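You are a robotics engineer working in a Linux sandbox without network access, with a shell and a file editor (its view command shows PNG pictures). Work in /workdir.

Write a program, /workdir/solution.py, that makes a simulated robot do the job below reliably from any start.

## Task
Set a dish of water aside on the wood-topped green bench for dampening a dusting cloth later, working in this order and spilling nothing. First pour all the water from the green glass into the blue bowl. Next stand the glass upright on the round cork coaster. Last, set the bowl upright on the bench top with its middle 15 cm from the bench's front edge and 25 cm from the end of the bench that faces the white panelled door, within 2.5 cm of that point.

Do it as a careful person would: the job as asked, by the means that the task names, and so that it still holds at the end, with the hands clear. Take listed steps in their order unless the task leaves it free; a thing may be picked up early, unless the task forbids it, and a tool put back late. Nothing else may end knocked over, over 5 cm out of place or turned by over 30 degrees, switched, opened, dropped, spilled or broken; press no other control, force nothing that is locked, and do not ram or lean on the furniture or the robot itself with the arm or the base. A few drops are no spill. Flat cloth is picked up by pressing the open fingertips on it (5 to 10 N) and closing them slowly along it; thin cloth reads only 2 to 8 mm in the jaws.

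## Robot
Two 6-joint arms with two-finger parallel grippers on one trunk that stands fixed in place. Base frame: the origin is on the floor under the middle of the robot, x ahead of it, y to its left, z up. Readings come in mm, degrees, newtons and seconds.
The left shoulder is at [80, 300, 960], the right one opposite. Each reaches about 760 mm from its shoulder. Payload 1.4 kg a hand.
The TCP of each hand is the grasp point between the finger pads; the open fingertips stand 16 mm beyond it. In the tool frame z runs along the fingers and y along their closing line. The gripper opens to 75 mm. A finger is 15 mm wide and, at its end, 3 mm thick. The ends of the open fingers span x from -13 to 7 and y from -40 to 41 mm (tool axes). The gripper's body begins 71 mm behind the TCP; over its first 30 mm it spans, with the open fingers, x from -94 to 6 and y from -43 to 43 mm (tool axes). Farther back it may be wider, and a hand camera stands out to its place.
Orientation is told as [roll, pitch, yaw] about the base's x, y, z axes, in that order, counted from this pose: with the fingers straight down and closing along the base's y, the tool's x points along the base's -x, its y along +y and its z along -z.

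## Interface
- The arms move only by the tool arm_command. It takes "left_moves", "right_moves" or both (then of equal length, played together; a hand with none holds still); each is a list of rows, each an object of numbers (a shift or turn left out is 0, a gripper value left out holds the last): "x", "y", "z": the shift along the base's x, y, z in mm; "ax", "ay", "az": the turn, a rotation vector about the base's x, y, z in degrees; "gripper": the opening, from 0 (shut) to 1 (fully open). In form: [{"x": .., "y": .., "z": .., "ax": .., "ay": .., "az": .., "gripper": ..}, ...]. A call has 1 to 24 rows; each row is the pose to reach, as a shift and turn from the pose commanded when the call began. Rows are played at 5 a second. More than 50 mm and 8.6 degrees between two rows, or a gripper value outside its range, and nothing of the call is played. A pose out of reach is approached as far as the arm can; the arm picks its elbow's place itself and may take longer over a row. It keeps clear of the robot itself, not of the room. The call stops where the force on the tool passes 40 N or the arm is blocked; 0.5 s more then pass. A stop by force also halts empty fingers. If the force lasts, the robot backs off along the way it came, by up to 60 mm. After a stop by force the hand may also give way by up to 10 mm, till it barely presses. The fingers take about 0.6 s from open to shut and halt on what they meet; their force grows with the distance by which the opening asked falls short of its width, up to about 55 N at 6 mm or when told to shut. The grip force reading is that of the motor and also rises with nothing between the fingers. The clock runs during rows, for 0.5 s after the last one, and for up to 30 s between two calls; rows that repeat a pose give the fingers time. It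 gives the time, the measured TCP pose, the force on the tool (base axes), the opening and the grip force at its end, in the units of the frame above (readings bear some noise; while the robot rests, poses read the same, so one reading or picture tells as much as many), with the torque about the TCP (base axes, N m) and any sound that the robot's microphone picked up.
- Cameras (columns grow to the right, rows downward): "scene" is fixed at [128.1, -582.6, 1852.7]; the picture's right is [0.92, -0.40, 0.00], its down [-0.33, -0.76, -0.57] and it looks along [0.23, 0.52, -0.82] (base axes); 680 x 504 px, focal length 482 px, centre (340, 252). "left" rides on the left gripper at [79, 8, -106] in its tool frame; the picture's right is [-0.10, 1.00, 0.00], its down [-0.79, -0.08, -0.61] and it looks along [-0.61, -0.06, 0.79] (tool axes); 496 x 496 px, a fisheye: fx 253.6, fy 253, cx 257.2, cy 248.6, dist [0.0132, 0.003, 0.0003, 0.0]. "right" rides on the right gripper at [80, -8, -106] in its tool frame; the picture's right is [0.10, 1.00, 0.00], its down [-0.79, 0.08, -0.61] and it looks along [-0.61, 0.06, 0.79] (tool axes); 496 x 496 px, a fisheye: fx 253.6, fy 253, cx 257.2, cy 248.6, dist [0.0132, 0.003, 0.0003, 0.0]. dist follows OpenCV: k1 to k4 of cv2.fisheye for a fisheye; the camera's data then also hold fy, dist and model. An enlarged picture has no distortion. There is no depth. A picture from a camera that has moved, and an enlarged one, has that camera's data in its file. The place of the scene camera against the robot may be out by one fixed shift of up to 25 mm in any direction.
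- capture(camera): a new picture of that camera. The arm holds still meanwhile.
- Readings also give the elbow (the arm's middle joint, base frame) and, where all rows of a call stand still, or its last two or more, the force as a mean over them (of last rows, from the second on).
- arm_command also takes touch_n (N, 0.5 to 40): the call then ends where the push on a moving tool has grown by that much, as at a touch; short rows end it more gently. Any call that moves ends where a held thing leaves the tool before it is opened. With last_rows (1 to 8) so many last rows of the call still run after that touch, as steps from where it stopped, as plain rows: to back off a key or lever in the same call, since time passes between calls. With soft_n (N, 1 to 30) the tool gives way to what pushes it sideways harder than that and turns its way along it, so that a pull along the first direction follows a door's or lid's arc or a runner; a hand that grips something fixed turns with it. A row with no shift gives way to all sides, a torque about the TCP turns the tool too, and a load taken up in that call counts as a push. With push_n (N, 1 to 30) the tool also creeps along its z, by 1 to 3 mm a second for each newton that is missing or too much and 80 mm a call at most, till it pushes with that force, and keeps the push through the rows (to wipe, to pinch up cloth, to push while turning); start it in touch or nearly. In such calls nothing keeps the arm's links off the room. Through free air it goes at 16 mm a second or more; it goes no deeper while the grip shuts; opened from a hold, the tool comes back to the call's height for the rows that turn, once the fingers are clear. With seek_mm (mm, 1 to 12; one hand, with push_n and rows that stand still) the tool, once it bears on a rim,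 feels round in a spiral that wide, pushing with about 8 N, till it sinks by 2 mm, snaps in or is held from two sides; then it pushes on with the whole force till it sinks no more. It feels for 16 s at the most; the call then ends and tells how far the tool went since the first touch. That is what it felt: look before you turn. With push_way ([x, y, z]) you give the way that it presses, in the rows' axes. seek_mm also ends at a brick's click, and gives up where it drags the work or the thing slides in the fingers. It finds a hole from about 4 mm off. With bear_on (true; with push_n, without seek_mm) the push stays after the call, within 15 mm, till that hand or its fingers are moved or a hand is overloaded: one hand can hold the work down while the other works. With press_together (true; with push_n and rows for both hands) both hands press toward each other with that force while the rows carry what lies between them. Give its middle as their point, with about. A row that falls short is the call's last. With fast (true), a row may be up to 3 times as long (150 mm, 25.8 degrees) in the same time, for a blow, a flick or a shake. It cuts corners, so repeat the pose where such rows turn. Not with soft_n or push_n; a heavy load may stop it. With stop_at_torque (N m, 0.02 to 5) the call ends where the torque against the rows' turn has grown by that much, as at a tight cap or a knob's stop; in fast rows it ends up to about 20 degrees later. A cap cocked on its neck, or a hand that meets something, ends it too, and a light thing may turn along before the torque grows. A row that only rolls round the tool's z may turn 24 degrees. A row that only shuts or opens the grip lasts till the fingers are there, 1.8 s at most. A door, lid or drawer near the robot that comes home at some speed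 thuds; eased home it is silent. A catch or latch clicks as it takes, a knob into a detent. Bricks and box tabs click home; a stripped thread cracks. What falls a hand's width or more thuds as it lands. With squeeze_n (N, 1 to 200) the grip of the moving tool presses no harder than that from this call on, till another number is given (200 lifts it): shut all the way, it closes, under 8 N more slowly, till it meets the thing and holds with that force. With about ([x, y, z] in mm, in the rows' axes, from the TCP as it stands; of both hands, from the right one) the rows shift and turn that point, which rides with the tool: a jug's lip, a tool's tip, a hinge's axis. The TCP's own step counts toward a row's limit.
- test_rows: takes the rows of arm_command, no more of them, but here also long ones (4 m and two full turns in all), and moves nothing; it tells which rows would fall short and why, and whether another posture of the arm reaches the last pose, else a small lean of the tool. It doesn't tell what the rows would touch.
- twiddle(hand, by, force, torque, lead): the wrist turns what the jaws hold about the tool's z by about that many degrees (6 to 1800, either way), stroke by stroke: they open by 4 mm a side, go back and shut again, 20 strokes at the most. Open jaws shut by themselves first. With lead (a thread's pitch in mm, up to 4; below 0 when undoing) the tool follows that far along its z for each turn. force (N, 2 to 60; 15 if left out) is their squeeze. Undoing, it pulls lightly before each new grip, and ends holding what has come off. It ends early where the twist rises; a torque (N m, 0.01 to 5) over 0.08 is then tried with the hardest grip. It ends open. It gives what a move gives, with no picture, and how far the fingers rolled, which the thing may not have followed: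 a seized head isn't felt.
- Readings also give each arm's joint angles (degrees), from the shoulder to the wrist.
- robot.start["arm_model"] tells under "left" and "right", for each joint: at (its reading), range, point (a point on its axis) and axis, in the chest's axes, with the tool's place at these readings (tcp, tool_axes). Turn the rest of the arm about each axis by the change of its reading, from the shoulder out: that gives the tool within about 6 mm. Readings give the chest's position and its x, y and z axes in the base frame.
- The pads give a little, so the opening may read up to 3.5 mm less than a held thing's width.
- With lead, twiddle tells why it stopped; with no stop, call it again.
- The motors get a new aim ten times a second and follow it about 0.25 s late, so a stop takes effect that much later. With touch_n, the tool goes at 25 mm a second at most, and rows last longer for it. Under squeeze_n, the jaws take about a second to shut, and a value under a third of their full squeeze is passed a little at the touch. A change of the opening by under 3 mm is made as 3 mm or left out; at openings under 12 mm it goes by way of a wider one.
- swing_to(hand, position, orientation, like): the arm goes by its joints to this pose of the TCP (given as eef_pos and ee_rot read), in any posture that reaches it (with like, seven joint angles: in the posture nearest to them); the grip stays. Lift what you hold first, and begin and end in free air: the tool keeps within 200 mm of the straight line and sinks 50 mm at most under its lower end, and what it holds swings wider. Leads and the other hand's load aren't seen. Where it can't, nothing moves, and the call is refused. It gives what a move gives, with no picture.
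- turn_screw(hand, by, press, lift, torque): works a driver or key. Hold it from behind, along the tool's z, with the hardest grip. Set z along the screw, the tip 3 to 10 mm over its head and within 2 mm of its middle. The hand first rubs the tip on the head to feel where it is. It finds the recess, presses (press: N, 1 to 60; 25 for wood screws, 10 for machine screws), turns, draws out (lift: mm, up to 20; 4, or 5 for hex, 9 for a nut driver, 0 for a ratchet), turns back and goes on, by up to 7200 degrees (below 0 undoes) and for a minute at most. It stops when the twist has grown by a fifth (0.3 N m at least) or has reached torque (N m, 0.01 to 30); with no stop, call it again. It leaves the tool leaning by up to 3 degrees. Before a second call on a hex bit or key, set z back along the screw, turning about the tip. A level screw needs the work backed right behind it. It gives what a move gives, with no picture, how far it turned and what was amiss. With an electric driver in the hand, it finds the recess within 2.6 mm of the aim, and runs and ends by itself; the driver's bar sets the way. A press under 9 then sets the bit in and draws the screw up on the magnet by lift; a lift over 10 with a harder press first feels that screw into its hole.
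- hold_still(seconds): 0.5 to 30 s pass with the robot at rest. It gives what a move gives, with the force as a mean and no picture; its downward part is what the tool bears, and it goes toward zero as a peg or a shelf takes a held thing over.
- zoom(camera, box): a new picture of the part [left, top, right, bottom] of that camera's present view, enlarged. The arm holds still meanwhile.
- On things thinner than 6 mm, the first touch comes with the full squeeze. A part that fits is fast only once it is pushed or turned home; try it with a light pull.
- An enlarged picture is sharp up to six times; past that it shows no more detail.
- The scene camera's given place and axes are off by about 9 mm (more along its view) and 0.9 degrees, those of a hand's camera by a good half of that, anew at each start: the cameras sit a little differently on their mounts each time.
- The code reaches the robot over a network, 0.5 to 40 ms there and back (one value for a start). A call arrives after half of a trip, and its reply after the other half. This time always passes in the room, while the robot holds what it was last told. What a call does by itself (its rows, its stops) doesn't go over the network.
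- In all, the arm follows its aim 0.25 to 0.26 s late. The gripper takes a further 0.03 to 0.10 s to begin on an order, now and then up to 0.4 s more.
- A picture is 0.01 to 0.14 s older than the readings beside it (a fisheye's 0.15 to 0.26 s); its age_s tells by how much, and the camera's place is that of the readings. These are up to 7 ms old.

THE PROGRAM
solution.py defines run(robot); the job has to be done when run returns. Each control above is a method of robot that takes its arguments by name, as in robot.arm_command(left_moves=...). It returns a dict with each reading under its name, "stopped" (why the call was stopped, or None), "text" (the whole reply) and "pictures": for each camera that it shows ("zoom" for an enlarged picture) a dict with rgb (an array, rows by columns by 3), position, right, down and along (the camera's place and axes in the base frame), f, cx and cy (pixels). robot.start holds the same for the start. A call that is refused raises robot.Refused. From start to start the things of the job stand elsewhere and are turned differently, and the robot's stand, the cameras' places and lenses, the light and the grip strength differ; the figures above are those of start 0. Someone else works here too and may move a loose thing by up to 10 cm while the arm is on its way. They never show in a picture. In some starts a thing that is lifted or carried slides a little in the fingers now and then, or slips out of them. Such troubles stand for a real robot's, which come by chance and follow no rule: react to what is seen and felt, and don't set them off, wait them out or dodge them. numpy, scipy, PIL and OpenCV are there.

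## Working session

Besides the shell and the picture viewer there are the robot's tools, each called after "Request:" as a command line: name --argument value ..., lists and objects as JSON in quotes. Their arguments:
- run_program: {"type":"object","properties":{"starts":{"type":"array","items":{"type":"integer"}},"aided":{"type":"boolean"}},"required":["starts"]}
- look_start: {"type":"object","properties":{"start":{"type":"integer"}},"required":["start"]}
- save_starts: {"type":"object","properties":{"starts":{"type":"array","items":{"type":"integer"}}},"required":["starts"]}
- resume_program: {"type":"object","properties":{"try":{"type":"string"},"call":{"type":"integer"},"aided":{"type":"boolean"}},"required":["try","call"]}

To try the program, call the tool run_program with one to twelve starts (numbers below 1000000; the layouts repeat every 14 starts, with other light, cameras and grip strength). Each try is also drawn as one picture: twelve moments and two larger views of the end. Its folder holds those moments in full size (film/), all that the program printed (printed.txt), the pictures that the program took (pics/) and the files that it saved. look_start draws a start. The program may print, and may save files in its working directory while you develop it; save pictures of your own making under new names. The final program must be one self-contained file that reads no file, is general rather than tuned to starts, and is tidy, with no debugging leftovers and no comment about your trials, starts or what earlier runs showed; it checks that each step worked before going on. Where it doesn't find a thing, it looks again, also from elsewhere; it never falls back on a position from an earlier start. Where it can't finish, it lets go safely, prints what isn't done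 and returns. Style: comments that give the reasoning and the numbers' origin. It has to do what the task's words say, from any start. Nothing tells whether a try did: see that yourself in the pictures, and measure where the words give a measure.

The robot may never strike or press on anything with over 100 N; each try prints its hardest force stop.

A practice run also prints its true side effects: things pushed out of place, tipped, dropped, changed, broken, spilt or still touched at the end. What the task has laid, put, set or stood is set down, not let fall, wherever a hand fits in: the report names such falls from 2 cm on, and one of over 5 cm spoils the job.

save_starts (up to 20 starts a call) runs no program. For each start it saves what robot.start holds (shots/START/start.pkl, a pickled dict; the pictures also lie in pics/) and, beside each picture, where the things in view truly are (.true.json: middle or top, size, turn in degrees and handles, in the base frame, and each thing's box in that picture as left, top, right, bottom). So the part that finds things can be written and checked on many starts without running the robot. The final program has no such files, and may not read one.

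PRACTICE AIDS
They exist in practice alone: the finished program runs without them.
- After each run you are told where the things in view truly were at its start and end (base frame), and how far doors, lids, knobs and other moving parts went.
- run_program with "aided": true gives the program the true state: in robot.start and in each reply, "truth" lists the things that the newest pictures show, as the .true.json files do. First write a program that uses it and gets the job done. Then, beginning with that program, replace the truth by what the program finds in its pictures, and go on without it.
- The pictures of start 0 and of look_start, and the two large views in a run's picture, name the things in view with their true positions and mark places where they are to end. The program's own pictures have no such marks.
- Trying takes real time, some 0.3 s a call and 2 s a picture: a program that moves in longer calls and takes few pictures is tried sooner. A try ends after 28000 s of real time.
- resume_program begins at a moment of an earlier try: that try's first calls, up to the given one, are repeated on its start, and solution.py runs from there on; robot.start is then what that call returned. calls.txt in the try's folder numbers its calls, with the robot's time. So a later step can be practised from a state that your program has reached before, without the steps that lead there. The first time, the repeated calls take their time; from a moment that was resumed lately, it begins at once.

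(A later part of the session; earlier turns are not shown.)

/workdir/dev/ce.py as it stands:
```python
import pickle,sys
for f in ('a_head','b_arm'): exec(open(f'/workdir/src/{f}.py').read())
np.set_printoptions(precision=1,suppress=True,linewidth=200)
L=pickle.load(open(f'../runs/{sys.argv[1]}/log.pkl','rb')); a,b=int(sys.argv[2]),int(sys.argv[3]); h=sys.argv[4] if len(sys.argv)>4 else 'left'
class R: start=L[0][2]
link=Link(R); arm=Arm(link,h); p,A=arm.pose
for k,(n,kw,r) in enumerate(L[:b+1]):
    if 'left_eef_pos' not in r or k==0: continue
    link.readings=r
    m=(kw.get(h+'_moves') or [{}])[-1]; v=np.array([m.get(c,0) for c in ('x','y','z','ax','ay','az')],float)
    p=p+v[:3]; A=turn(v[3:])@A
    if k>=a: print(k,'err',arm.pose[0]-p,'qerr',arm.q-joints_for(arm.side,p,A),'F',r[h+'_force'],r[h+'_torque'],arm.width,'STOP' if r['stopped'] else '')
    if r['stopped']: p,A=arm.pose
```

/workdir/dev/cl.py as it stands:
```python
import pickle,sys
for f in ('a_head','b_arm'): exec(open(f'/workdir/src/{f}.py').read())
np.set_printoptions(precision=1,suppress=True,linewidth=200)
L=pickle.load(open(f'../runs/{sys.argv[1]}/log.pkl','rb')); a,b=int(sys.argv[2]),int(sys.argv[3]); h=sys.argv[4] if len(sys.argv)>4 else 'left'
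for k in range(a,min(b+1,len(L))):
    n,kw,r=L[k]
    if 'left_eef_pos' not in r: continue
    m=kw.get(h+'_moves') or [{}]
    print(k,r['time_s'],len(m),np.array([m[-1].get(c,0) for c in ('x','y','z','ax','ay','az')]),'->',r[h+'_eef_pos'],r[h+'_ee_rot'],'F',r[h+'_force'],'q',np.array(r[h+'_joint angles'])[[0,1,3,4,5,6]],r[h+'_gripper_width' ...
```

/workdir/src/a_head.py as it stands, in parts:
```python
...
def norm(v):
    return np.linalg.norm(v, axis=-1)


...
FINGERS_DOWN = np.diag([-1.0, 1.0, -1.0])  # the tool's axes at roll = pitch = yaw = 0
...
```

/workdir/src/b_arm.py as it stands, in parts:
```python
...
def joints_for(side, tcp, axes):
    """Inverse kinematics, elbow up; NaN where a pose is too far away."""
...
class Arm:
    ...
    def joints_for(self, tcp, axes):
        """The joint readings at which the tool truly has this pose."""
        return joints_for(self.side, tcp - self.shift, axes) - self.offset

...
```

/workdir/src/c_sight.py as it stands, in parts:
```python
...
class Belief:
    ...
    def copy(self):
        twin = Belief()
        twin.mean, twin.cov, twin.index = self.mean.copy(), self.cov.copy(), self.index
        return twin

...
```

```bash
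cd /workdir/dev; python3 cl.py 009_start1 32 45; python3 ce.py 009_start1 32 45; python3 cl.py 009_start1 63 79; python3 - <<'E'
import pickle
L=pickle.load(open('../runs/009_start1/log.pkl','rb'))
print(L[35][1]); print(L[35][2]['text'][:1500])
print(L[68][1]); print(L[68][2]['text'][:1500])
E
```

```text
32 51.5 7 [ 32.7 -12.   -3.1   0.   -0.    0. ] -> [673.3, 58.4, 1038.6] [-174.0, -87.8, 153.6] F [-3.6, 1.4, 0.6] q [ 21.9  38.2  87.4 -37.9  91.5   0.2] 75.0  [([691.0, 61.0, 965.0], 0)]
34 53.2 2 [0 0 0 0 0 0] -> [673.2, 57.4, 1038.5] [-173.9, -87.7, 153.6] F [-1.5, 1.1, -0.1] q [ 22.   38.3  87.4 -38.   91.7   0.2] 66.0  [([691.0, 60.0, 965.0], 1)]
35 56.3 10 [-0.  -1.6 62.8 -2.5 -5.9 -0.3] -> [673.3, 57.2, 1039.9] [-105.1, -89.8, 84.7] F [-1.4, 1.3, -0.8] q [ 22.   37.8  85.6 -33.4  91.7   0.2] 66.0 stopped in row 10 (left hand): the arm was blocked; the comm [([688.0, 61.0, 966.0], 2)]
36 57.8 5 [-4.5  1.8  0.8 -0.7 -1.7  0. ] -> [670.4, 58.7, 1040.1] [-174.3, -87.8, 154.0] F [2.7, -1.2, -0.7] q [ 22.   37.5  88.2 -37.9  91.7   0.2] 66.0  [([688.0, 61.0, 965.0], 1)]
37 59.0 3 [-1.7  0.7  3.1 -0.  -0.1  0. ] -> [670.1, 58.8, 1040.6] [-174.0, -87.9, 153.6] F [3.2, -2.2, -2.8] q [ 22.   37.4  88.2 -37.7  91.7   0.2] 66.0  [([687.0, 62.0, 965.0], 1)]
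38 60.1 3 [-1.5  0.6  3.2 -0.1 -0.2  0. ] -> [667.5, 58.7, 1040.4] [-173.6, -88.1, 153.2] F [1.8, -1.2, -1.7] q [ 22.1  36.9  89.  -37.7  91.8   0.2] 66.0  [([685.0, 62.0, 965.0], 1)]
39 61.3 3 [ 0.5  0.5  4.2 -0.2 -0.4  0. ] -> [668.4, 59.5, 1040.8] [-172.5, -88.6, 152.2] F [2.7, -1.2, -4.0] q [ 22.   36.8  88.5 -36.7  91.7   0.1] 66.0  [([685.0, 63.0, 966.0], 1)]
40 63.8 10 [ -0.3   0.1 -52.9   2.3   5.8   0. ] -> [667.9, 59.7, 1037.3] [-169.8, -88.0, 149.5] F [-1.7, 0.2, 2.5] q [ 22.   37.1  89.3 -38.4  91.7   0.3] 66.0  [([685.0, 63.0, 965.0], 1)]
41 65.0 3 [ 1.  -1.3  0.4  0.   0.4  0.1] -> [667.8, 58.8, 1037.0] [-169.1, -88.1, 148.7] F [-6.1, 2.9, 2.4] q [ 22.   37.2  89.2 -38.2  91.7   0.3] 66.0  [([685.0, 63.0, 965.0], 1)]
42 66.1 2 [0 0 0 0 0 0] -> [667.1, 59.5, 1027.8] [-97.8, -89.7, 77.5] F [-4.8, 0.7, 1.0] q [ 22.   37.4  89.2 -36.7  91.7   0.3] 75.0  [([684.0, 63.0, 965.0], 0)]
43 68.5 9 [-74.8  27.8  -0.3   0.7   1.8  -0. ] -> [594.8, 86.3, 1013.2] [-4.7, -86.8, -15.6] F [-0.8, 1.0, -1.1] q [ 22.3  23.1 112.3 -42.2  92.    0.4] 75.0  [([684.0, 63.0, 965.0], 0)]
44 69.6 3 [-2.1  0.8 19.5 -1.  -2.5 -0. ] -> [592.4, 88.0, 1024.8] [1.2, -88.0, -21.5] F [2.1, -0.8, -1.1] q [ 22.3  21.6 112.7 -42.2  92.    0. ] 75.0  [([684.0, 63.0, 965.0], 0)]
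45 70.8 3 [-0.  -0.3 10.5 -0.9 -1.5 -0. ] -> [592.2, 88.1, 1039.4] [-105.3, -89.5, 85.1] F [1.7, -0.7, 2.0] q [ 22.3  20.7 112.7 -43.4  92.1   0.5] 75.0  [([684.0, 63.0, 965.0], 0)]
32 err [-0.5 -0.6  5. ] qerr [-0.  -0.4 -0.1 -0.2 -0.2 -0.2] F [-3.6, 1.4, 0.6] [-0.03, -0.04, 0.02] 75.0 
34 err [-0.6 -1.6  4.9] qerr [-0.1 -0.3 -0.1 -0.3 -0.  -0.2] F [-1.5, 1.1, -0.1] [0.03, 0.01, -0.04] 66.0 
35 err [ -0.4  -0.1 -56.5] qerr [-0.   2.3  1.5  4.2  0.2 -0. ] F [-1.4, 1.3, -0.8] [0.03, 0.12, -0.01] 66.0 STOP
36 err [ 1.6 -0.3 -0.6] qerr [-0.   0.4 -0.4 -0.4  0.1 -0. ] F [2.7, -1.2, -0.7] [0.01, 0.01, 0.0] 66.0 
37 err [ 2.9 -0.9 -3.2] qerr [-0.   1.  -0.7 -0.4  0.1 -0. ] F [3.2, -2.2, -2.8] [-0.08, -0.14, 0.0] 66.0 
38 err [ 1.8 -1.6 -6.6] qerr [-0.1  1.  -0.2 -0.5  0.2 -0. ] F [1.8, -1.2, -1.7] [-0.07, -0.08, 0.0] 66.0 
39 err [  2.2  -1.3 -10.4] qerr [-0.1  1.1 -0.5  0.5  0.2  0.1] F [2.7, -1.2, -4.0] [-0.08, -0.13, -0.01] 66.0 
40 err [ 2.  -1.2 39. ] qerr [-0.1 -1.9 -0.6 -3.2  0.2 -0.1] F [-1.7, 0.2, 2.5] [0.02, 0.03, 0.01] 66.0 
41 err [ 0.9 -0.8 38.3] qerr [ 0.  -2.   0.1 -4.  -0.   0. ] F [-6.1, 2.9, 2.4] [-0.04, -0.1, -0.04] 66.0 
42 err [ 0.2 -0.1 29.1] qerr [ 0.  -1.8  0.1 -2.5 -0.   0. ] F [-4.8, 0.7, 1.0] [0.0, -0.1, -0.01] 75.0 
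43 err [ 2.8 -1.  14.9] qerr [ 0.  -0.4 -0.2 -2.2 -0.   0. ] F [-0.8, 1.0, -1.1] [0.01, -0.05, -0.06] 75.0 
44 err [ 2.5 -0.2  7. ] qerr [ 0.1  0.  -0.4 -0.9 -0.   0.4] F [2.1, -0.8, -1.1] [0.02, 0.04, 0.01] 75.0 
45 err [ 2.3  0.2 11.1] qerr [ 0.1 -0.2 -0.5 -0.9  0.1  0.1] F [1.7, -0.7, 2.0] [0.05, 0.09, 0.04] 75.0 
63 92.5 3 [ 1.1 -1.3 -6.8  0.2  0.6  0.1] -> [666.0, 60.5, 1041.2] [-171.6, -88.0, 151.5] F [-1.7, 1.1, 1.1] q [ 22.   36.4  89.6 -38.   91.9   0.2] 75.0  [([684.0, 63.0, 965.0], 0)]
65 94.2 2 [0 0 0 0 0 0] -> [666.0, 60.6, 1041.2] [-171.7, -88.0, 151.6] F [-1.5, 1.3, 1.8] q [ 22.   36.4  89.6 -38.   91.9   0.2] 66.4  [([684.0, 63.0, 965.0], 0)]
66 97.3 10 [-3.   1.2 64.4 -2.5 -5.6  0.1] -> [663.1, 61.8, 1043.6] [-16.0, -88.8, -4.2] F [-1.5, 0.6, -1.7] q [ 22.   35.   88.2 -32.   91.9   0.4] 66.4 stopped in row 10 (left hand): the arm was blocked; the comm [([678.0, 66.0, 966.0], 3)]
67 98.9 5 [-11.    3.9  23.9  -1.6  -3.8   0. ] -> [654.8, 65.0, 1044.9] [-126.1, -89.6, 106.0] F [5.3, -2.1, -2.5] q [ 22.   33.2  92.2 -35.6  91.9   0.3] 66.4  [([671.0, 68.0, 966.0], 2)]
68 100.5 3 [ 0.  -0.4  3.5 -0.5 -1.3  0. ] -> [654.1, 65.2, 1042.3] [-145.4, -89.3, 125.3] F [-1.4, 0.1, -0.8] q [ 22.   33.4  92.9 -36.9  91.9   0.4] 66.4 stopped in row 3 (left hand): the arm was blocked; the comma [([671.0, 68.0, 966.0], 1)]
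69 102.1 5 [-4.9  1.6  2.9 -0.5 -1.3  0. ] -> [650.9, 66.5, 1042.6] [-171.4, -88.0, 151.2] F [4.5, -1.7, -0.7] q [ 22.   33.   94.9 -39.9  91.9   0.2] 66.4  [([669.0, 69.0, 965.0], 0)]
70 103.3 3 [-0.2 -0.4  2.7  0.   0.2  0. ] -> [650.0, 66.5, 1042.3] [-169.1, -88.5, 149.0] F [1.8, -0.3, -2.6] q [ 22.1  32.7  94.9 -39.1  91.9   0.2] 66.4  [([668.0, 69.0, 965.0], 0)]
71 104.4 3 [ 0.5  0.3  4.1 -0.2 -0.4  0.1] -> [649.7, 66.0, 1042.7] [-169.3, -88.5, 149.2] F [1.4, 0.3, -2.4] q [ 22.2  32.6  94.9 -39.   92.1   0.2] 66.4  [([668.0, 69.0, 965.0], 0)]
72 105.5 3 [ 0.8  0.6  3.7 -0.2 -0.4  0. ] -> [650.0, 66.6, 1042.7] [-169.7, -88.5, 149.7] F [-0.2, -0.5, -3.2] q [ 22.1  32.6  94.9 -39.   92.1   0.2] 66.4  [([668.0, 69.0, 965.0], 0)]
73 108.1 10 [  2.   -0.8 -69.2   3.3   8.2   0. ] -> [656.6, 65.0, 1039.5] [-168.1, -88.4, 148.1] F [-6.4, 1.7, 3.7] q [ 22.   34.3  93.1 -39.1  92.    0.3] 66.3  [([671.0, 68.0, 966.0], 3)]
74 109.3 3 [  3.8  -0.1 -13.5   1.3   2.9   0. ] -> [662.7, 63.0, 1039.1] [-165.8, -89.3, 145.7] F [-4.4, 0.7, 5.5] q [ 21.9  35.5  90.3 -36.5  91.9   0.2] 66.3  [([674.0, 67.0, 967.0], 6)]
75 110.4 2 [0 0 0 0 0 0] -> [661.8, 63.3, 1011.4] [-1.0, -86.5, -19.1] F [-0.5, -0.7, 4.3] q [ 21.9  36.9  90.5 -33.9  91.9   0.2] 75.0  [([668.0, 69.0, 965.0], 0)]
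76 112.8 9 [-68.6  25.6 -14.7   2.    4.8  -0. ] -> [598.5, 86.8, 1002.1] [-0.4, -83.2, -19.6] F [1.3, -0.3, 4.8] q [ 22.2  24.1 109.9 -37.1  92.2   0.3] 75.0  [([668.0, 69.0, 965.0], 0)]
77 113.9 3 [-8.3  2.9 12.8 -0.8 -2.  -0. ] -> [584.7, 92.9, 993.9] [-0.3, -82.0, -19.3] F [-2.1, 0.3, 0.2] q [ 22.3  21.9 113.9 -37.8  92.6   0.4] 74.9  [([668.0, 69.0, 965.0], 0)]
78 115.1 3 [ 2.3 -1.5  8.1 -0.4 -1.2 -0.2] -> [585.1, 93.5, 993.9] [1.2, -81.5, -20.8] F [-1.1, 1.1, 1.0] q [ 22.2  21.9 113.5 -36.9  92.6   0.2] 75.0  [([668.0, 69.0, 965.0], 0)]
79 116.2 3 [ 0.7 -1.8  3.6 -0.2 -0.4 -0.3] -> [585.2, 92.2, 994.0] [0.8, -81.3, -20.7] F [1.3, 0.4, 1.4] q [ 22.3  21.9 113.2 -36.3  92.3   0.2] 75.0  [([668.0, 69.0, 965.0], 0)]
{'left_moves': [{'x': 0.38047075939959996, 'y': -1.7993935779163053, 'z': 13.77443814636058, 'ax': -0.7113009889068753, 'ay': -1.2873108493572647, 'az': -0.24548175334945982}, {'x': 0.523275478682649, 'y': -1.856442591407209, 'z': 21.69903846740999, 'ax': -0.9940938752656818, 'ay': -2.000622646107583, 'az': -0.24710391129506515}, {'x': 0.5902962018086555, 'y': -1.8829458766341034, 'z': 29.636113501771888, 'ax': -1.2770436963007938, 'ay': -2.7143565152462026, 'az': -0.24868288755534432}, {'x': 0.5811393518675914, 'y': -1.8787447973002287, 'z': 37.584582481420284, 'ax': -1.5601454950588294, 'ay': -3.42849946375606, 'az': -0.25021857298584277}, {'x': 0.4954275182777792, 'y': -1.8436872331577305, 'z': 45.54334882300395, 'ax': -1.8433941715545785, 'ay': -4.14303813883994, 'az': -0.25171085936482546}, {'x': 0.3327999123594054, 'y': -1.7776277636332694, 'z': 53.511300438160106, 'ax': -2.1267844834758893, 'ay': -4.857958829667515, 'az': -0.25315963946256964}, {'x': 0.09291281313505806, 'y': -1.6804278475133287, 'z': 61.48731005412492, 'ax': -2.410311046758862, 'ay':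 -5.57324746880193, 'az': -0.25456480711004936}, {'x': -0.22455999697638163, 'y': -1.5519559985562381, 'z': 69.47023554377301, 'ax': -2.693968336020745, 'ay': -6.288889633274389, 'az': -0.2559262572671273}, {'x': -0.22455999697638163, 'y': -1.5519559985562381, 'z': 69.47023554377301, 'ax': -2.6939683360207454, 'ay': -6.28888963327439, 'az': -0.2559262572671273}, {'x': -0.04164579290875281, 'y': -1.6256819521083798, 'z': 62.80052023479902, 'ax': -2.5266620703390386, 'ay': -5.871147246989951, 'az': -0.2553253233733827}]}
time_s: 56.3
left_eef_pos: [673.3, 57.2, 1039.9]
left_ee_rot: [-105.1, -89.8, 84.7]
left_force: [-1.4, 1.3, -0.8]
left_torque: [0.03, 0.12, -0.01]
left_gripper_width: 66.0
left_gripper_force: 54.4
left_joint angles: [22.0, 37.8, 0.0, 85.6, -33.4, 91.7, 0.2]
left_elbow: [229.1, 231.9, 1169.1]
right_eef_pos: [592.3, -371.6, 1094.2]
right_ee_rot: [-1.3, -44.6, 4.7]
right_force: [-1.5, 0.0, -1.1]
right_torque: [0.0, 0.0, -0.01]
right_gripper_width: 75.0
right_gripper_force: 0.1
right_joint angles: [-9.5, 39.3, 0.0, 32.8, 64.0, 81.4, -10.2]
right_elbow: [245.0, -331.1, 1164.0]
left joints allow a turn about the tool's z of: [110.0, -110.0]
chest position: [-0.1, 0.0, 960.1]
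chest axes: [[1.0, 0.0, 0.0], [0.0, 1.0, 0.0], [0.0, 0.0, 1.0]]
stops so far: 1
stopped in row 10 (left hand): the arm was blocked; the commanded pose is now the measured one
{'left_moves': [{'x': -0.29608626633694257, 'y': -1.4933598760703717, 'z': -3.045853523733058, 'ax': -0.08393709495515382, 'ay': -0.9600993687489849, 'az': 0.18547860056661142}, {'x': -0.29608626633694257, 'y': -1.4933598760703717, 'z': -3.045853523733058, 'ax': -0.08393709495515463, 'ay': -0.9600993687489849, 'az': 0.18547860056661142}, {'x': 0.047153469399177084, 'y': -0.40845685054466685, 'z': 3.456835133290724, 'ax': -0.47010163388767917, 'ay': -1.3006475277481997, 'az': 0.02952012878702025}]}
time_s: 100.5
left_eef_pos: [654.1, 65.2, 1042.3]
left_ee_rot: [-145.4, -89.3, 125.3]
left_force: [-1.4, 0.1, -0.8]
left_torque: [0.06, 0.14, 0.01]
left_gripper_width: 66.4
left_gripper_force: 54.6
left_joint angles: [22.0, 33.4, 0.0, 92.9, -36.9, 91.9, 0.4]
left_elbow: [212.8, 237.9, 1181.1]
right_eef_pos: [592.4, -371.7, 1094.6]
right_ee_rot: [-1.3, -44.6, 4.6]
right_force: [-3.9, 0.7, -3.6]
right_torque: [-0.02, -0.04, -0.01]
right_gripper_width: 75.0
right_gripper_force: 0.0
right_joint angles: [-9.5, 39.4, 0.0, 32.5, 64.2, 81.4, -10.1]
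right_elbow: [245.0, -331.1, 1164.0]
left joints allow a turn about the tool's z of: [110.0, -110.0]
chest position: [-0.1, 0.0, 960.1]
chest axes: [[1.0, 0.0, 0.0], [0.0, 1.0, 0.0], [0.0, 0.0, 1.0]]
stops so far: 3
stopped in row 3 (left hand): the arm was blocked; the commanded pose is now the measured one
```

```bash
cd /workdir/dev; grep -n "shut" ../runs/009_start4/printed.txt; python3 ce.py 009_start4 30 80
```

```text
29:42 shut 66.5
81:135 shut 9.1
31 err [-1.5  0.6  1.6] qerr [-0.  -0.5  0.4  0.1 -0.1  0.1] F [-1.3, -0.4, 0.0] [0.0, -0.02, -0.02] 75.0 
34 err [0.2 0.3 2.1] qerr [ 0.  -0.2 -0.  -0.   0.  -0.1] F [0.7, -0.4, 1.9] [0.05, 0.14, 0.02] 75.0 
35 err [-0.2 -0.5  3.1] qerr [-0.1 -0.2 -0.  -0.1  0.  -0.1] F [0.3, 0.2, -1.0] [-0.02, -0.07, -0.01] 75.0 
36 err [-0.   1.2  4.3] qerr [ 0.2 -0.4 -0.1 -0.1 -0.2 -0. ] F [-3.6, 0.9, 0.5] [0.02, -0.1, -0.01] 75.0 
37 err [0.  1.6 4.4] qerr [ 0.2 -0.4  0.  -0.1 -0.4  0.1] F [1.3, 0.3, 1.0] [-0.03, 0.01, -0.03] 75.0 
39 err [-0.1  1.3  3.8] qerr [ 0.3 -0.4  0.1 -0.1 -0.4 -0. ] F [-1.7, 0.9, 1.4] [-0.01, 0.02, -0.02] 75.0 
40 err [-0.5  1.2  5.4] qerr [ 0.2 -0.5  0.1 -0.1 -0.4 -0.1] F [-3.0, 0.9, 0.6] [0.0, -0.1, -0.01] 75.0 
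42 err [-0.4  1.3  5.5] qerr [ 0.2 -0.5  0.1 -0.2 -0.4 -0. ] F [-1.9, 1.5, 1.0] [0.03, 0.0, -0.02] 66.5 
43 err [ -0.    1.8 -41.2] qerr [0.2 1.9 0.6 3.6 0.  0. ] F [3.1, -0.5, -3.9] [0.01, 0.02, -0.01] 66.5 
44 err [  0.7   1.8 -39.9] qerr [ 0.2  2.   0.3  3.7 -0.  -0.1] F [5.0, -2.0, -1.7] [0.01, 0.05, 0.01] 66.5 
47 err [ -2.3   1.6 -27.6] qerr [ 0.1  0.4  1.3  2.8  0.1 -0. ] F [-3.1, 0.8, -3.2] [-0.06, -0.04, 0.05] 66.5 
48 err [ -2.2   1.4 -25.6] qerr [ 0.1  0.5  0.9  2.9 -0.  -0. ] F [-3.3, 0.8, -2.4] [-0.04, -0.05, 0.0] 66.5 
51 err [  0.    2.1 -22.9] qerr [0.2 0.7 0.3 3.3 0.2 0.2] F [-2.9, 0.2, -2.9] [-0.04, -0.04, 0.02] 66.5 
54 err [ -1.    1.7 -19.2] qerr [0.  0.4 0.9 2.6 0.2 0.1] F [-10.2, 4.5, -3.1] [-0.05, -0.05, 0.07] 66.5 
57 err [ -0.1   1.6 -40.4] qerr [-0.   2.   1.   2.3  0.5 -0.7] F [6.3, -3.0, -1.9] [-0.03, 0.05, 0.04] 66.5 
58 err [ -0.9   0.3 -42.4] qerr [-0.   2.2  0.6  3.   0.1 -0.5] F [1.7, -0.3, -2.6] [-0.05, 0.06, 0.05] 66.5 
59 err [ -1.8  -0.5 -40.9] qerr [-0.2  1.8  1.1  2.9  0.4 -0.5] F [1.9, 0.1, -2.4] [-0.08, -0.01, -0.08] 66.5 
62 err [ -2.    0.4 -40.2] qerr [ 0.1  1.6  1.4  2.4 -0.5 -1.1] F [-5.6, 4.1, -6.3] [-0.13, -0.04, -0.05] 66.5 
63 err [ -0.3  -1.4 -35.1] qerr [ 0.1  1.6  0.9  2.4 -0.9 -0.9] F [-7.1, 7.3, -6.4] [-0.18, -0.03, -0.14] 66.5 
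64 err [  0.1  -1.  -34. ] qerr [ 0.1  1.6  0.8  2.4 -0.9 -0.9] F [-1.1, 1.1, -3.9] [-0.09, 0.05, -0.03] 66.5 
67 err [ -1.7   0.2 -17.9] qerr [-0.1  0.1  1.2  2.1  0.1  0.2] F [-7.5, 3.1, -2.4] [-0.04, -0.09, 0.02] 66.4 
68 err [ -1.6  -0.1 -16.9] qerr [-0.1  0.2  0.8  2.3  0.1  0.1] F [-1.6, 1.2, -1.9] [-0.02, 0.01, 0.01] 66.4 
71 err [ -1.2   0.9 -35.8] qerr [0.  1.2 1.7 2.  0.1 0. ] F [-7.8, 2.4, -4.3] [-0.06, -0.08, 0.04] 66.4 
72 err [ -0.3  -0.1 -40.4] qerr [-0.   1.6  1.8  1.9  0.1  0. ] F [4.6, -1.3, -2.5] [0.01, 0.05, 0.0] 66.4 
75 err [ -0.8  -1.5 -37.4] qerr [-0.2  1.4  1.5  2.1  0.1 -0. ] F [-0.2, 0.0, -4.7] [-0.02, -0.09, -0.05] 66.4 
78 err [  0.6  -1.6 -36.7] qerr [-0.1  1.6  0.7  2.7 -0.1  0. ] F [6.7, -1.8, -3.0] [0.0, 0.08, -0.04] 66.4 
```

```bash
cd /workdir; cat > solution.py <<'E'
import numpy as np
from scipy.spatial.transform import Rotation as R
np.set_printoptions(precision=1,suppress=True,linewidth=200)
def run(robot):
    def pose(r): return np.array(r['left_eef_pos']),R.from_euler('xyz',r['left_ee_rot'],degrees=True)
    p,A=pose(robot.start); S={'p':p-[0,0,5],'A':A,'last':(p,A)}
    def go(name,v,n=1,show=True,**kw):
        v=np.array(v,float)
        r=robot.arm_command(left_moves=[dict(zip(('x','y','z','ax','ay'),map(float,v*k/n))) for k in range(1,n+1)],**kw)
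        S['p']=S['p']+v[:3]; S['A']=R.from_rotvec([v[3],v[4],0],degrees=True)*S['A']
        p,A=pose(r)
        if r['stopped']:
            p,A=S['last']
        e=p-S['p']; a=np.degrees((A*S['A'].inv()).magnitude())
        if show or r['stopped']: print(name,'z %.1f e %.1f a %.1f'%(r['left_eef_pos'][2],np.linalg.norm(e),a),r['left_force'][2],(r['stopped'] or '')[:18])
        if r['stopped']: S['p'],S['A']=p,A
        S['last']=pose(r)
        return not r['stopped']
    go('A',[0,0,35,-1.3,-3.3],5)
    for k in range(12):
        if not go('A',[0,0,4,-.13,-.33]): break
    go('B',[0,0,20,0,0],5)
    for k in range(12):
        if not go('B',[0,0,5,0,0]): break
    go('C',[0,0,0,-1.5,-4],5)
    for k in range(10):
        if not go('C',[0,0,0,-.37,-.93]): break
E
```

```text
(no output)
```

Request:
resume_program --try "009_start1" --call 34 --aided true

```text
start 1: the program ran to its end; ended at 75 s after 24 calls; force stops 0; side effects: glass is still touched; picture: runs/011_start1/film.png
truly, at the start (base frame, mm): water glass middle [691.0, 61.0, 965.0], turned -132.0 degrees; stoneware bowl middle [543.0, -2.0, 931.0], turned 98.0 degrees; cork coaster middle [559.0, 257.0, 903.0], turned -109.0 degrees; utility bench top top [767.0, 380.0, 900.0], turned -90.0 degrees; empty can middle [542.0, 390.0, 961.0], turned -110.0 degrees; utility bench nut cupboard door middle [489.0, 379.0, 475.0], turned to 0.0 degrees (shut 0.0, open 100.0); utility bench cleaning cupboard door middle [489.0, -180.0, 475.0], turned to 0.0 degrees (shut 0.0, open 100.0)
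truly, at the end (base frame, mm): water glass middle [694.0, 59.0, 966.0], turned -132.0 degrees; stoneware bowl middle [543.0, -2.0, 931.0], turned 98.0 degrees; cork coaster middle [559.0, 257.0, 903.0], turned -109.0 degrees; utility bench top top [767.0, 380.0, 900.0], turned -90.0 degrees; empty can middle [542.0, 390.0, 961.0], turned -110.0 degrees
truly, parts that move: utility bench nut cupboard door turns from 0 (shut) to 100 (open) degrees: 0 at the start, 0 to 0 on the way, 0 at the end; utility bench cleaning cupboard door turns from 0 (shut) to 100 (open) degrees: 0 at the start, 0 to 0 on the way, 0 at the end
A z 1041.3 e 27.5 a 3.9 -3.3 
A z 1041.6 e 31.2 a 4.7 -3.7 
A z 1041.8 e 35.0 a 5.2 -3.4 
A z 1042.2 e 38.6 a 5.7 -4.8 
A z 1039.7 e 42.6 a 6.1 -1.3 stopped in row 1 (
B z 1041.5 e 20.7 a 2.2 -4.1 
B z 1041.9 e 25.3 a 2.8 -4.4 
B z 1042.4 e 29.8 a 3.4 -3.5 
B z 1042.8 e 34.4 a 4.1 -4.2 
B z 1043.3 e 38.9 a 5.0 -5.0 
B z 1043.6 e 43.6 a 5.9 -5.2 
B z 1046.6 e 45.6 a 6.1 -5.7 
B z 1040.8 e 50.6 a 6.1 -1.6 stopped in row 1 (
C z 1040.9 e 6.0 a 2.3 0.8 
C z 1040.0 e 6.9 a 2.6 1.3 
C z 1040.0 e 7.0 a 2.8 0.6 
C z 1039.9 e 7.3 a 2.8 2.0 
C z 1039.7 e 7.6 a 2.9 2.7 
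C z 1039.7 e 7.1 a 3.0 0.4 
C z 1039.7 e 7.1 a 2.8 1.0 
C z 1039.8 e 7.2 a 3.0 1.3 
C z 1040.2 e 6.7 a 2.8 1.5 
C z 1040.1 e 6.7 a 2.9 2.9 
C z 1040.4 e 6.3 a 2.8 2.0
```

```bash
cd /workdir; cat > solution.py <<'E'
import numpy as np
from scipy.spatial.transform import Rotation as R
np.set_printoptions(precision=1,suppress=True,linewidth=200)
def run(robot):
    def pose(r): return np.array(r['left_eef_pos']),R.from_euler('xyz',r['left_ee_rot'],degrees=True)
    p,A=pose(robot.start); S={'p':p-[-.6,-1.6,4.9],'A':R.from_rotvec([.26,.65,0],degrees=True)*A,'t':robot.start['time_s']}
    def go(name,rows,**kw):
        rows=[np.array([0,0,h,-.375*a,-.927*a]) for h,a in rows]; v=rows[-1]
        r=robot.arm_command(left_moves=[dict(zip(('x','y','z','ax','ay'),map(float,v))) for v in rows],**kw)
        S['p']=S['p']+v[:3]; S['A']=R.from_rotvec([v[3],v[4],0],degrees=True)*S['A']
        p,A=pose(r)
        e=p-S['p']; a=np.degrees((A*S['A'].inv()).magnitude())
        print(name,'dt %.1f'%(r['time_s']-S['t']-.2*len(rows)),'z %.1f e %.1f a %.1f'%(r['left_eef_pos'][2],np.linalg.norm(e),a),r['left_force'][2],(r['stopped'] or '')[:18]); S['t']=r['time_s']
        if r['stopped']: S['p'],S['A']=p,A
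        return not r['stopped']
    up=[(10*k,.9*k) for k in range(1,9)]
    if not go('hold mid-call',up+[up[-1]]*12+[(60,5.4),(40,3.6),(20,1.8),(0,0)]): return
    if not go('from above',up+[(90,8.1),(90,8.1),(80,7.2),(70,6.3),(65,5.8)]): return
    if not go('still',[(0,0)]*3): return
    for k in range(10):
        if not go('up',[(2.5,0)]): break
E
```

```text
(no output)
```

Request:
resume_program --try "009_start1" --call 34 --aided true

```text
start 1: the program ran to its end; ended at 65 s after 5 calls; force stops 0; side effects: glass is still touched; picture: runs/012_start1/film.png
truly, at the start (base frame, mm): water glass middle [691.0, 61.0, 965.0], turned -132.0 degrees; stoneware bowl middle [543.0, -2.0, 931.0], turned 98.0 degrees; cork coaster middle [559.0, 257.0, 903.0], turned -109.0 degrees; utility bench top top [767.0, 380.0, 900.0], turned -90.0 degrees; empty can middle [542.0, 390.0, 961.0], turned -110.0 degrees; utility bench nut cupboard door middle [489.0, 379.0, 475.0], turned to 0.0 degrees (shut 0.0, open 100.0); utility bench cleaning cupboard door middle [489.0, -180.0, 475.0], turned to 0.0 degrees (shut 0.0, open 100.0)
truly, at the end (base frame, mm): water glass middle [685.0, 63.0, 971.0], turned -132.0 degrees; stoneware bowl middle [543.0, -2.0, 931.0], turned 98.0 degrees; cork coaster middle [559.0, 257.0, 903.0], turned -109.0 degrees; utility bench top top [767.0, 380.0, 900.0], turned -90.0 degrees; empty can middle [542.0, 390.0, 961.0], turned -110.0 degrees
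truly, parts that move: utility bench nut cupboard door turns from 0 (shut) to 100 (open) degrees: 0 at the start, 0 to 0 on the way, 0 at the end; utility bench cleaning cupboard door turns from 0 (shut) to 100 (open) degrees: 0 at the start, 0 to 0 on the way, 0 at the end
hold mid-call dt 0.6 z 1038.5 e 5.0 a 0.3 4.2 
from above dt 0.5 z 1063.2 e 35.7 a 5.4 -1.2 
still dt 0.6 z 1063.2 e 35.7 a 5.4 -1.6 
up dt 0.5 z 1063.8 e 37.6 a 5.4 -3.9 
up dt 1.0 z 1045.1 e 58.8 a 8.9 -1.6 stopped in row 1 (
```

```bash
cd /workdir; cat > solution.py <<'E'
import numpy as np
from scipy.spatial.transform import Rotation as R
np.set_printoptions(precision=1,suppress=True,linewidth=200)
def run(robot):
    def pose(r): return np.array(r['left_eef_pos']),R.from_euler('xyz',r['left_ee_rot'],degrees=True)
    p,A=pose(robot.start); S={'p':p-[-.6,-1.6,4.9],'A':R.from_rotvec([.26,.65,0],degrees=True)*A,'t':robot.start['time_s']}
    home=S['p'].copy(),S['A']
    def go(name,rows,**kw):
        out=[]
        for h,a in rows:
            tp=home[0]+[0,0,h]; tA=R.from_rotvec([-.375*a,-.927*a,0],degrees=True)*home[1]
            out.append(dict(zip(('x','y','z','ax','ay','az'),map(float,np.r_[tp-S['p'],(tA*S['A'].inv()).as_rotvec(degrees=True)]))))
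        r=robot.arm_command(left_moves=out,**kw)
        S['p'],S['A']=tp,tA
        p,A=pose(r)
        e=p-S['p']; a=np.degrees((A*S['A'].inv()).magnitude())
        print(name,'dt %.1f'%(r['time_s']-S['t']-.2*len(rows)),'z %.1f e %.1f a %.1f'%(r['left_eef_pos'][2],np.linalg.norm(e),a),r['left_force'][2],(r['stopped'] or '')[:60]); S['t']=r['time_s']
        if r['stopped']: S['p'],S['A']=p,A
        return not r['stopped']
    up=[(8*k,.72*k) for k in range(1,9)]
    for kw in (dict(soft_n=30),dict(touch_n=40),dict(fast=True),dict(stop_at_torque=5),dict()):
        if go(str(kw),up,**kw):
            go(' again',[(68,5.8),(72,5.8)],**kw)
        go(' down',[(10,1),(0,0),(0,0)])
E
```

```text
(no output)
```

Request:
resume_program --try "009_start1" --call 34 --aided true

```text
start 1: the program ran to its end; ended at 73 s after 10 calls; force stops 0; side effects: glass is still touched; picture: runs/013_start1/film.png
truly, at the start (base frame, mm): water glass middle [691.0, 61.0, 965.0], turned -132.0 degrees; stoneware bowl middle [543.0, -2.0, 931.0], turned 98.0 degrees; cork coaster middle [559.0, 257.0, 903.0], turned -109.0 degrees; utility bench top top [767.0, 380.0, 900.0], turned -90.0 degrees; empty can middle [542.0, 390.0, 961.0], turned -110.0 degrees; utility bench nut cupboard door middle [489.0, 379.0, 475.0], turned to 0.0 degrees (shut 0.0, open 100.0); utility bench cleaning cupboard door middle [489.0, -180.0, 475.0], turned to 0.0 degrees (shut 0.0, open 100.0)
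truly, at the end (base frame, mm): water glass middle [689.0, 61.0, 965.0], turned -132.0 degrees; stoneware bowl middle [543.0, -2.0, 931.0], turned 98.0 degrees; cork coaster middle [559.0, 257.0, 903.0], turned -109.0 degrees; utility bench top top [767.0, 380.0, 900.0], turned -90.0 degrees; empty can middle [542.0, 390.0, 961.0], turned -110.0 degrees
truly, parts that move: utility bench nut cupboard door turns from 0 (shut) to 100 (open) degrees: 0 at the start, 0 to 0 on the way, 0 at the end; utility bench cleaning cupboard door turns from 0 (shut) to 100 (open) degrees: 0 at the start, 0 to 0 on the way, 0 at the end
{'soft_n': 30} dt 1.1 z 1040.1 e 57.8 a 7.5 0.3 stopped in row 8 (left hand): the arm was blocked; the comma
 down dt 0.5 z 1039.0 e 5.2 a 0.2 1.6 
{'touch_n': 40} dt 2.0 z 1040.4 e 57.5 a 8.2 -0.4 stopped in row 8 (left hand): the arm was blocked; the comma
 down dt 0.6 z 1039.1 e 5.3 a 0.1 1.2 
{'fast': True} dt 1.0 z 1041.2 e 56.8 a 7.5 -1.1 stopped in row 8 (left hand): the arm was blocked; the comma
 down dt 0.5 z 1039.7 e 5.9 a 0.3 -0.2 
{'stop_at_torque': 5} dt 1.1 z 1046.7 e 51.3 a 7.0 -1.8 stopped in row 8 (left hand): the arm was blocked; the comma
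 down dt 0.5 z 1039.7 e 5.8 a 0.4 0.1 
{} dt 1.1 z 1045.2 e 52.7 a 7.0 -1.0 stopped in row 8 (left hand): the arm was blocked; the comma
 down dt 0.5 z 1039.6 e 5.7 a 0.5 1.2
```

```bash
cd /workdir; (cat src/a_head.py src/b_arm.py; cat <<'E'
R=Rotation
np.set_printoptions(precision=1,suppress=True,linewidth=200)
def run(robot):
    def pose(r): return np.array(r['left_eef_pos']),R.from_euler('xyz',r['left_ee_rot'],degrees=True)
    p,A=pose(robot.start); S={'p':p-[-.6,-1.6,4.9],'A':R.from_rotvec([.26,.65,0],degrees=True)*A,'t':robot.start['time_s']}
    home=S['p'].copy(),S['A']
    def go(name,rows,**kw):
        out=[]
        for h,a in rows:
            tp=home[0]+[0,0,h]; tA=R.from_rotvec([-.375*a,-.927*a,0],degrees=True)*home[1]
            out.append(dict(zip(('x','y','z','ax','ay','az'),map(float,np.r_[tp-S['p'],(tA*S['A'].inv()).as_rotvec(degrees=True)]))))
        r=robot.arm_command(left_moves=out,**kw)
        S['p'],S['A']=tp,tA
        p,A=pose(r)
        e=p-S['p']; a=np.degrees((A*S['A'].inv()).magnitude())
        dq=joints_for(1,p,A.as_matrix()@FINGERS_DOWN)-joints_for(1,tp,tA.as_matrix()@FINGERS_DOWN)
        S['prev']=S.get('now')
        S['now']='z %.1f e %.1f a %.2f'%(r['left_eef_pos'][2],np.linalg.norm(e),a)+' F %.1f'%r['left_force'][2]+str(dq[1:4])
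        if r['stopped']: S['p'],S['A']=p,A; print(name,'STOP after',S['prev'])
        return not r['stopped']
    for A_,dh,da in ((5.8,1,0),(5.8,0,.15),(4.5,1,0),(7,1,-.1),(5.8,1,.1)):
        up=[(10*k,A_/6.5*k) for k in range(1,10)]
        if go('first',up+[up[-1],(80,A_*8/6.5),(70,A_*7/6.5),(65,A_)]):
            print(A_,dh,da,S['now'])
            for k in range(1,14):
                if not go('step %d'%k,[(65+dh*k,A_+da*k)]): break
            else: print('no stop',S['now'])
        go(' down',[(30,2),(10,1),(0,0),(0,0)])
E
) > solution.py
```

```text
(no output)
```

Request:
resume_program --try "009_start1" --call 34 --aided true

```text
start 1: the program ran to its end; ended at 85 s after 19 calls; force stops 0; side effects: glass is still touched; picture: runs/014_start1/film.png
truly, at the start (base frame, mm): water glass middle [691.0, 61.0, 965.0], turned -132.0 degrees; stoneware bowl middle [543.0, -2.0, 931.0], turned 98.0 degrees; cork coaster middle [559.0, 257.0, 903.0], turned -109.0 degrees; utility bench top top [767.0, 380.0, 900.0], turned -90.0 degrees; empty can middle [542.0, 390.0, 961.0], turned -110.0 degrees; utility bench nut cupboard door middle [489.0, 379.0, 475.0], turned to 0.0 degrees (shut 0.0, open 100.0); utility bench cleaning cupboard door middle [489.0, -180.0, 475.0], turned to 0.0 degrees (shut 0.0, open 100.0)
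truly, at the end (base frame, mm): water glass middle [689.0, 62.0, 966.0], turned -128.0 degrees; stoneware bowl middle [543.0, -2.0, 931.0], turned 98.0 degrees; cork coaster middle [559.0, 257.0, 903.0], turned -109.0 degrees; utility bench top top [767.0, 380.0, 900.0], turned -90.0 degrees; empty can middle [542.0, 390.0, 961.0], turned -110.0 degrees
truly, parts that move: utility bench nut cupboard door turns from 0 (shut) to 100 (open) degrees: 0 at the start, 0 to 0 on the way, 0 at the end; utility bench cleaning cupboard door turns from 0 (shut) to 100 (open) degrees: 0 at the start, 0 to 0 on the way, 0 at the end
5.8 1 0 z 1067.2 e 31.8 a 4.80 F -0.2[1.6 0.1 3.1]
step 1 STOP after z 1067.2 e 31.8 a 4.80 F -0.2[1.6 0.1 3.1]
5.8 0 0.15 z 1083.2 e 16.7 a 1.71 F -1.7[ 1.9 -1.1  0.9]
step 4 STOP after z 1081.2 e 18.6 a 2.06 F -1.9[ 1.9 -1.   1.1]
4.5 1 0 z 1084.0 e 15.3 a 1.71 F -0.6[ 1.4 -0.5  0.8]
step 2 STOP after z 1084.1 e 16.2 a 1.71 F -0.6[ 1.4 -0.3  0.6]
first STOP after z 1039.7 e 5.9 a 0.52 F 0.7[-0.5 -0.   0. ]
5.8 1 0.1 z 1087.5 e 11.9 a 1.21 F -1.4[ 1.2 -0.5  0.5]
step 2 STOP after z 1086.4 e 13.9 a 1.52 F -2.8[ 1.2 -0.3  0.6]
```

```bash
cd /workdir; python3 - <<'E'
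s=open('solution.py').read()
i=s.index("    for A_,dh,da in")
s=s[:i]+'''    up=[(9*k,.8*k) for k in range(1,9)]
    tests=[('tail 4',up+[up[-1]]*4),('step+3',[(74,6.4)]*4),('step+2',[(76,6.4)]*3),('step+1',[(78,6.4)]*2),('step+1',[(79,6.4)]*2),('step+1',[(80,6.6)]*2),('still 1',[(80,6.6)]),
      ('down1+1',[(79,6.6)]*2),('down1',[(78,6.6)]),('up1',[(79,6.6)]),('up1',[(80,6.6)]),('up1',[(81,6.6)])]
    for name,rows in tests:
        if not go(name,rows): break
        print(name,S['now'])
'''
open('solution.py','w').write(s)
E
```

```text
(no output)
```

Request:
resume_program --try "009_start1" --call 34 --aided true

```text
start 1: the program ran to its end; ended at 57 s after 1 calls; force stops 0; side effects: glass is still touched; picture: runs/015_start1/film.png
truly, at the start (base frame, mm): water glass middle [691.0, 61.0, 965.0], turned -132.0 degrees; stoneware bowl middle [543.0, -2.0, 931.0], turned 98.0 degrees; cork coaster middle [559.0, 257.0, 903.0], turned -109.0 degrees; utility bench top top [767.0, 380.0, 900.0], turned -90.0 degrees; empty can middle [542.0, 390.0, 961.0], turned -110.0 degrees; utility bench nut cupboard door middle [489.0, 379.0, 475.0], turned to 0.0 degrees (shut 0.0, open 100.0); utility bench cleaning cupboard door middle [489.0, -180.0, 475.0], turned to 0.0 degrees (shut 0.0, open 100.0)
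truly, at the end (base frame, mm): water glass middle [687.0, 62.0, 967.0], turned -132.0 degrees; stoneware bowl middle [543.0, -2.0, 931.0], turned 98.0 degrees; cork coaster middle [559.0, 257.0, 903.0], turned -109.0 degrees; utility bench top top [767.0, 380.0, 900.0], turned -90.0 degrees; empty can middle [542.0, 390.0, 961.0], turned -110.0 degrees
truly, parts that move: utility bench nut cupboard door turns from 0 (shut) to 100 (open) degrees: 0 at the start, 0 to 0 on the way, 0 at the end; utility bench cleaning cupboard door turns from 0 (shut) to 100 (open) degrees: 0 at the start, 0 to 0 on the way, 0 at the end
tail 4 STOP after None
```

```bash
cd /workdir; python3 - <<'E'
s=open('solution.py').read()
i=s.index("    up=[(9*k,.8*k)")
s=s[:i]+'''    r=robot.test_rows(left_moves=[dict(x=300)]); print(r['text'][:400])
    def trial(name,calls):
        for k,rows in enumerate(calls):
            if not go(name+' %d'%k,rows): break
        else: print(name,'ok',S['now'])
        go('home',[(0,0)]*2)
    def ramp_(h,a,n=6): return [(h*k/n,a*k/n) for k in range(1,n+1)]
    for h in (30,36,40):
        trial('pull %d then 1mm'%h,[ramp_(h+5,h*.1)]+[[(h+5+k*.5,h*.1)] for k in range(1,4)])
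    for h in (30,36,42,50):
        trial('press %d then 1mm'%h,[ramp_(-h+5,-h*.1)]+[[(-h+5-k*.5,-h*.1)] for k in range(1,4)])
'''
s=s.replace("if r['stopped']: S['p'],S['A']=p,A;","if r['stopped']: S['p'],S['A']=p,A; S['now']=None;")
open('solution.py','w').write(s)
E
```

```text
(no output)
```

Request:
resume_program --try "009_start1" --call 34 --aided true

```text
start 1: the program ran to its end; ended at 86 s after 32 calls; force stops 0; side effects: glass is still touched; picture: runs/016_start1/film.png
truly, at the start (base frame, mm): water glass middle [691.0, 61.0, 965.0], turned -132.0 degrees; stoneware bowl middle [543.0, -2.0, 931.0], turned 98.0 degrees; cork coaster middle [559.0, 257.0, 903.0], turned -109.0 degrees; utility bench top top [767.0, 380.0, 900.0], turned -90.0 degrees; empty can middle [542.0, 390.0, 961.0], turned -110.0 degrees; utility bench nut cupboard door middle [489.0, 379.0, 475.0], turned to 0.0 degrees (shut 0.0, open 100.0); utility bench cleaning cupboard door middle [489.0, -180.0, 475.0], turned to 0.0 degrees (shut 0.0, open 100.0)
truly, at the end (base frame, mm): water glass middle [691.0, 60.0, 966.0], turned -132.0 degrees; stoneware bowl middle [543.0, -2.0, 931.0], turned 98.0 degrees; cork coaster middle [559.0, 257.0, 903.0], turned -109.0 degrees; utility bench top top [767.0, 380.0, 900.0], turned -90.0 degrees; empty can middle [542.0, 390.0, 961.0], turned -110.0 degrees
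truly, parts that move: utility bench nut cupboard door turns from 0 (shut) to 100 (open) degrees: 0 at the start, 0 to 0 on the way, 0 at the end; utility bench cleaning cupboard door turns from 0 (shut) to 100 (open) degrees: 0 at the start, 0 to 0 on the way, 0 at the end
left hand would fall short: row 1 (row 1: the arm is stretched; short by 185.0 mm and 0.0 degrees; no clear posture reaches the last pose from here)
pull 30 then 1mm ok z 1041.6 e 28.9 a 3.30 F -4.3[1.7 0.7 0.9]
pull 36 then 1mm 0 STOP after z 1038.6 e 5.2 a 0.10 F 1.7[-0.2 -0.6  0.8]
pull 40 then 1mm 2 STOP after z 1042.3 e 37.1 a 4.91 F -5.6[1.9 0.8 2.2]
press 30 then 1mm ok z 1037.3 e 29.9 a 3.49 F 2.6[-1.8 -0.6 -1. ]
press 36 then 1mm ok z 1036.7 e 35.3 a 4.29 F 2.4[-2.2 -0.5 -1.6]
press 42 then 1mm ok z 1036.5 e 41.1 a 5.39 F 3.8[-2.3 -0.6 -2.5]
press 50 then 1mm ok z 1036.3 e 49.0 a 6.39 F 4.8[-2.6 -1.  -2.8]
```

```bash
cd /workdir; python3 - <<'E'
s=open('solution.py').read()
i=s.index("    r=robot.test_rows(")
s=s[:i]+'''    def ramp_(h,a,n=6): return [(h*k/n,a*k/n) for k in range(1,n+1)]
    go('press',ramp_(-45,-5))
    for h in range(50,130,4):
        if not go('press %d'%h,[(-h+5,-h*.1)]): break
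        if h%8==2: print(h,S['now'],robot.hold_still(seconds=.5)['left_force'])
    go('home',[(0,0)]*2)
'''
open('solution.py','w').write(s)
E
cd dev; for r in 008_start0 009_start3 009_start8; do echo $r; python3 ce.py $r 30 130 | awk '{print}' | python3 -c "
import sys,re
print([ (int(l.split()[0]),round(float(re.findall(r'-?[\d.]+',l.split('err')[1])[2]))) for l in sys.stdin if float(re.findall(r'-?[\d.]+',l.split('err')[1])[2])<-12])"; done
```

```text
008_start0
[(34, -28), (35, -28), (38, -28), (41, -16), (44, -15), (45, -17), (49, -13), (50, -13), (53, -18), (54, -21), (57, -25), (60, -24), (63, -23), (66, -20), (69, -16), (72, -14), (75, -16), (76, -15), (77, -14)]
009_start3
[(42, -27), (45, -28), (48, -24), (51, -22), (54, -17), (57, -23), (60, -15), (65, -14), (66, -15), (69, -14), (72, -17), (75, -22), (78, -21), (81, -22), (84, -22), (85, -24), (86, -24)]
009_start8
[(39, -28), (42, -29), (45, -24), (48, -21), (51, -18), (54, -20), (57, -16), (62, -16), (65, -20), (68, -19), (71, -20), (74, -23), (77, -19), (80, -19), (83, -22), (84, -17), (85, -15), (86, -16)]
```

Request:
resume_program --try "009_start1" --call 34 --aided true

```text
start 1: the program ran to its end; ended at 82 s after 32 calls; force stops 0; side effects: glass is still touched; picture: runs/017_start1/film.png
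truly, at the start (base frame, mm): water glass middle [691.0, 61.0, 965.0], turned -132.0 degrees; stoneware bowl middle [543.0, -2.0, 931.0], turned 98.0 degrees; cork coaster middle [559.0, 257.0, 903.0], turned -109.0 degrees; utility bench top top [767.0, 380.0, 900.0], turned -90.0 degrees; empty can middle [542.0, 390.0, 961.0], turned -110.0 degrees; utility bench nut cupboard door middle [489.0, 379.0, 475.0], turned to 0.0 degrees (shut 0.0, open 100.0); utility bench cleaning cupboard door middle [489.0, -180.0, 475.0], turned to 0.0 degrees (shut 0.0, open 100.0)
truly, at the end (base frame, mm): water glass middle [681.0, 64.0, 965.0], turned -132.0 degrees; stoneware bowl middle [543.0, -2.0, 931.0], turned 98.0 degrees; cork coaster middle [559.0, 257.0, 903.0], turned -109.0 degrees; utility bench top top [767.0, 380.0, 900.0], turned -90.0 degrees; empty can middle [542.0, 390.0, 961.0], turned -110.0 degrees
truly, parts that move: utility bench nut cupboard door turns from 0 (shut) to 100 (open) degrees: 0 at the start, 0 to 0 on the way, 0 at the end; utility bench cleaning cupboard door turns from 0 (shut) to 100 (open) degrees: 0 at the start, 0 to 0 on the way, 0 at the end
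50 z 1036.0 e 47.2 a 6.79 F 5.4[-2.3 -0.6 -3.8] [-3.8, 2.1, 4.6]
58 z 1035.6 e 54.8 a 7.90 F 4.5[-2.7 -0.7 -4.5] [-5.0, 2.4, 5.0]
66 z 1035.7 e 63.1 a 9.40 F 4.1[-2.7 -1.2 -5.5] [-6.0, 2.8, 5.6]
74 z 1035.5 e 71.0 a 10.70 F 6.5[-2.8 -1.5 -6.4] [-5.5, 3.0, 6.5]
82 z 1035.1 e 78.7 a 11.70 F 7.2[-3.2 -1.7 -6.8] [-5.5, 2.0, 5.8]
90 z 1034.8 e 86.4 a 12.80 F 6.7[-3.6 -1.8 -7.4] [-5.9, 2.3, 7.0]
98 z 1034.2 e 93.9 a 14.10 F 8.9[-3.8 -2.  -8.4] [-6.4, 1.4, 7.6]
106 z 1034.2 e 102.1 a 15.51 F 9.0[-3.9 -2.3 -9.3] [-5.0, 1.7, 8.2]
114 z 1033.8 e 109.8 a 16.81 F 8.7[ -4.3  -2.2 -10.4] [-5.0, 1.4, 7.9]
122 z 1033.5 e 117.8 a 17.91 F 9.5[ -4.4  -2.8 -10.8] [-4.5, 2.0, 9.8]
press 126 STOP after z 1033.5 e 117.8 a 17.91 F 9.5[ -4.4  -2.8 -10.8]
```

```bash
cd /workdir; (cat src/a_head.py src/b_arm.py; cat <<'E'
np.set_printoptions(precision=1,suppress=True,linewidth=200)
def run(robot):
    S={'r':robot.start}
    def call(rows):
        r=robot.arm_command(left_moves=[dict(x=-.375*s*1.,y=-.927*s*1.,z=float(h),ax=-.375*a,ay=-.927*a) for h,a,s in rows]); S['r']=r
        return not r['stopped']
    def dip():
        r=S['r']; A=Rotation.from_euler('xyz',r['left_ee_rot'],degrees=True).as_matrix()@FINGERS_DOWN
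        return math.degrees(math.asin(-A[2,2]))
    def relift(h=65,a=5.8):
        for k in range(4):
            if call([((h+25)*k/9,a*(h+25)/h*k/9,0) for k in range(1,10)]+[(h+25,a*(h+25)/h,0),(h+15,a*(h+15)/h,0),(h+5,a*(h+5)/h,0),(h,a,0)]): return
            print('relift stop'); h,a=38,5
    relift()
    T={'up':[(6,.5,0),(12,1,0)],'down':[(-6,-.5,0),(-12,-1,0)],'upstill':[(6,.5,0)]+[(12,1,0)]*6,'downstill':[(-6,-.5,0)]+[(-12,-1,0)]*6,
       'side':[(0,0,8),(0,0,16)],'back':[(0,0,-8),(0,0,-16)],'updown':[(8,.7,0),(16,1.4,0),(16,1.4,0),(8,.7,0),(0,0,0)],'tiny':[(.5,0,0)],'downup':[(-8,-.7,0),(-16,-1.4,0),(-16,-1.4,0),(-8,-.7,0),(0,0,0)],'-tiny':[(-.5,0,0)]}
    res={k:[] for k in T}
    for rep in range(4):
        for name,rows in T.items():
            ok=call(rows); r=S['r']
            res[name].append('%.0f/%.1f/%.1f'%(r['left_eef_pos'][2]-1040,r['left_force'][2],np.linalg.norm(r['left_force'])) if ok else 'STOP')
            if not ok: relift(38,5)
            z=S['r']['left_eef_pos'][2]
            if abs(z-1070)>14 or abs(dip()-2.3)>3:
                h,a=1070-z,dip()-2.3
                if not call([(h/2+8,a/2,0),(h+15,a+1.3,0),(h+15,a+1.3,0),(h+7,a+.6,0),(h,a,0)]): print('fix stop'); relift(38,5)
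    for k,v in res.items(): print(k,*v)
E
) > solution.py
```

```text
(no output)
```

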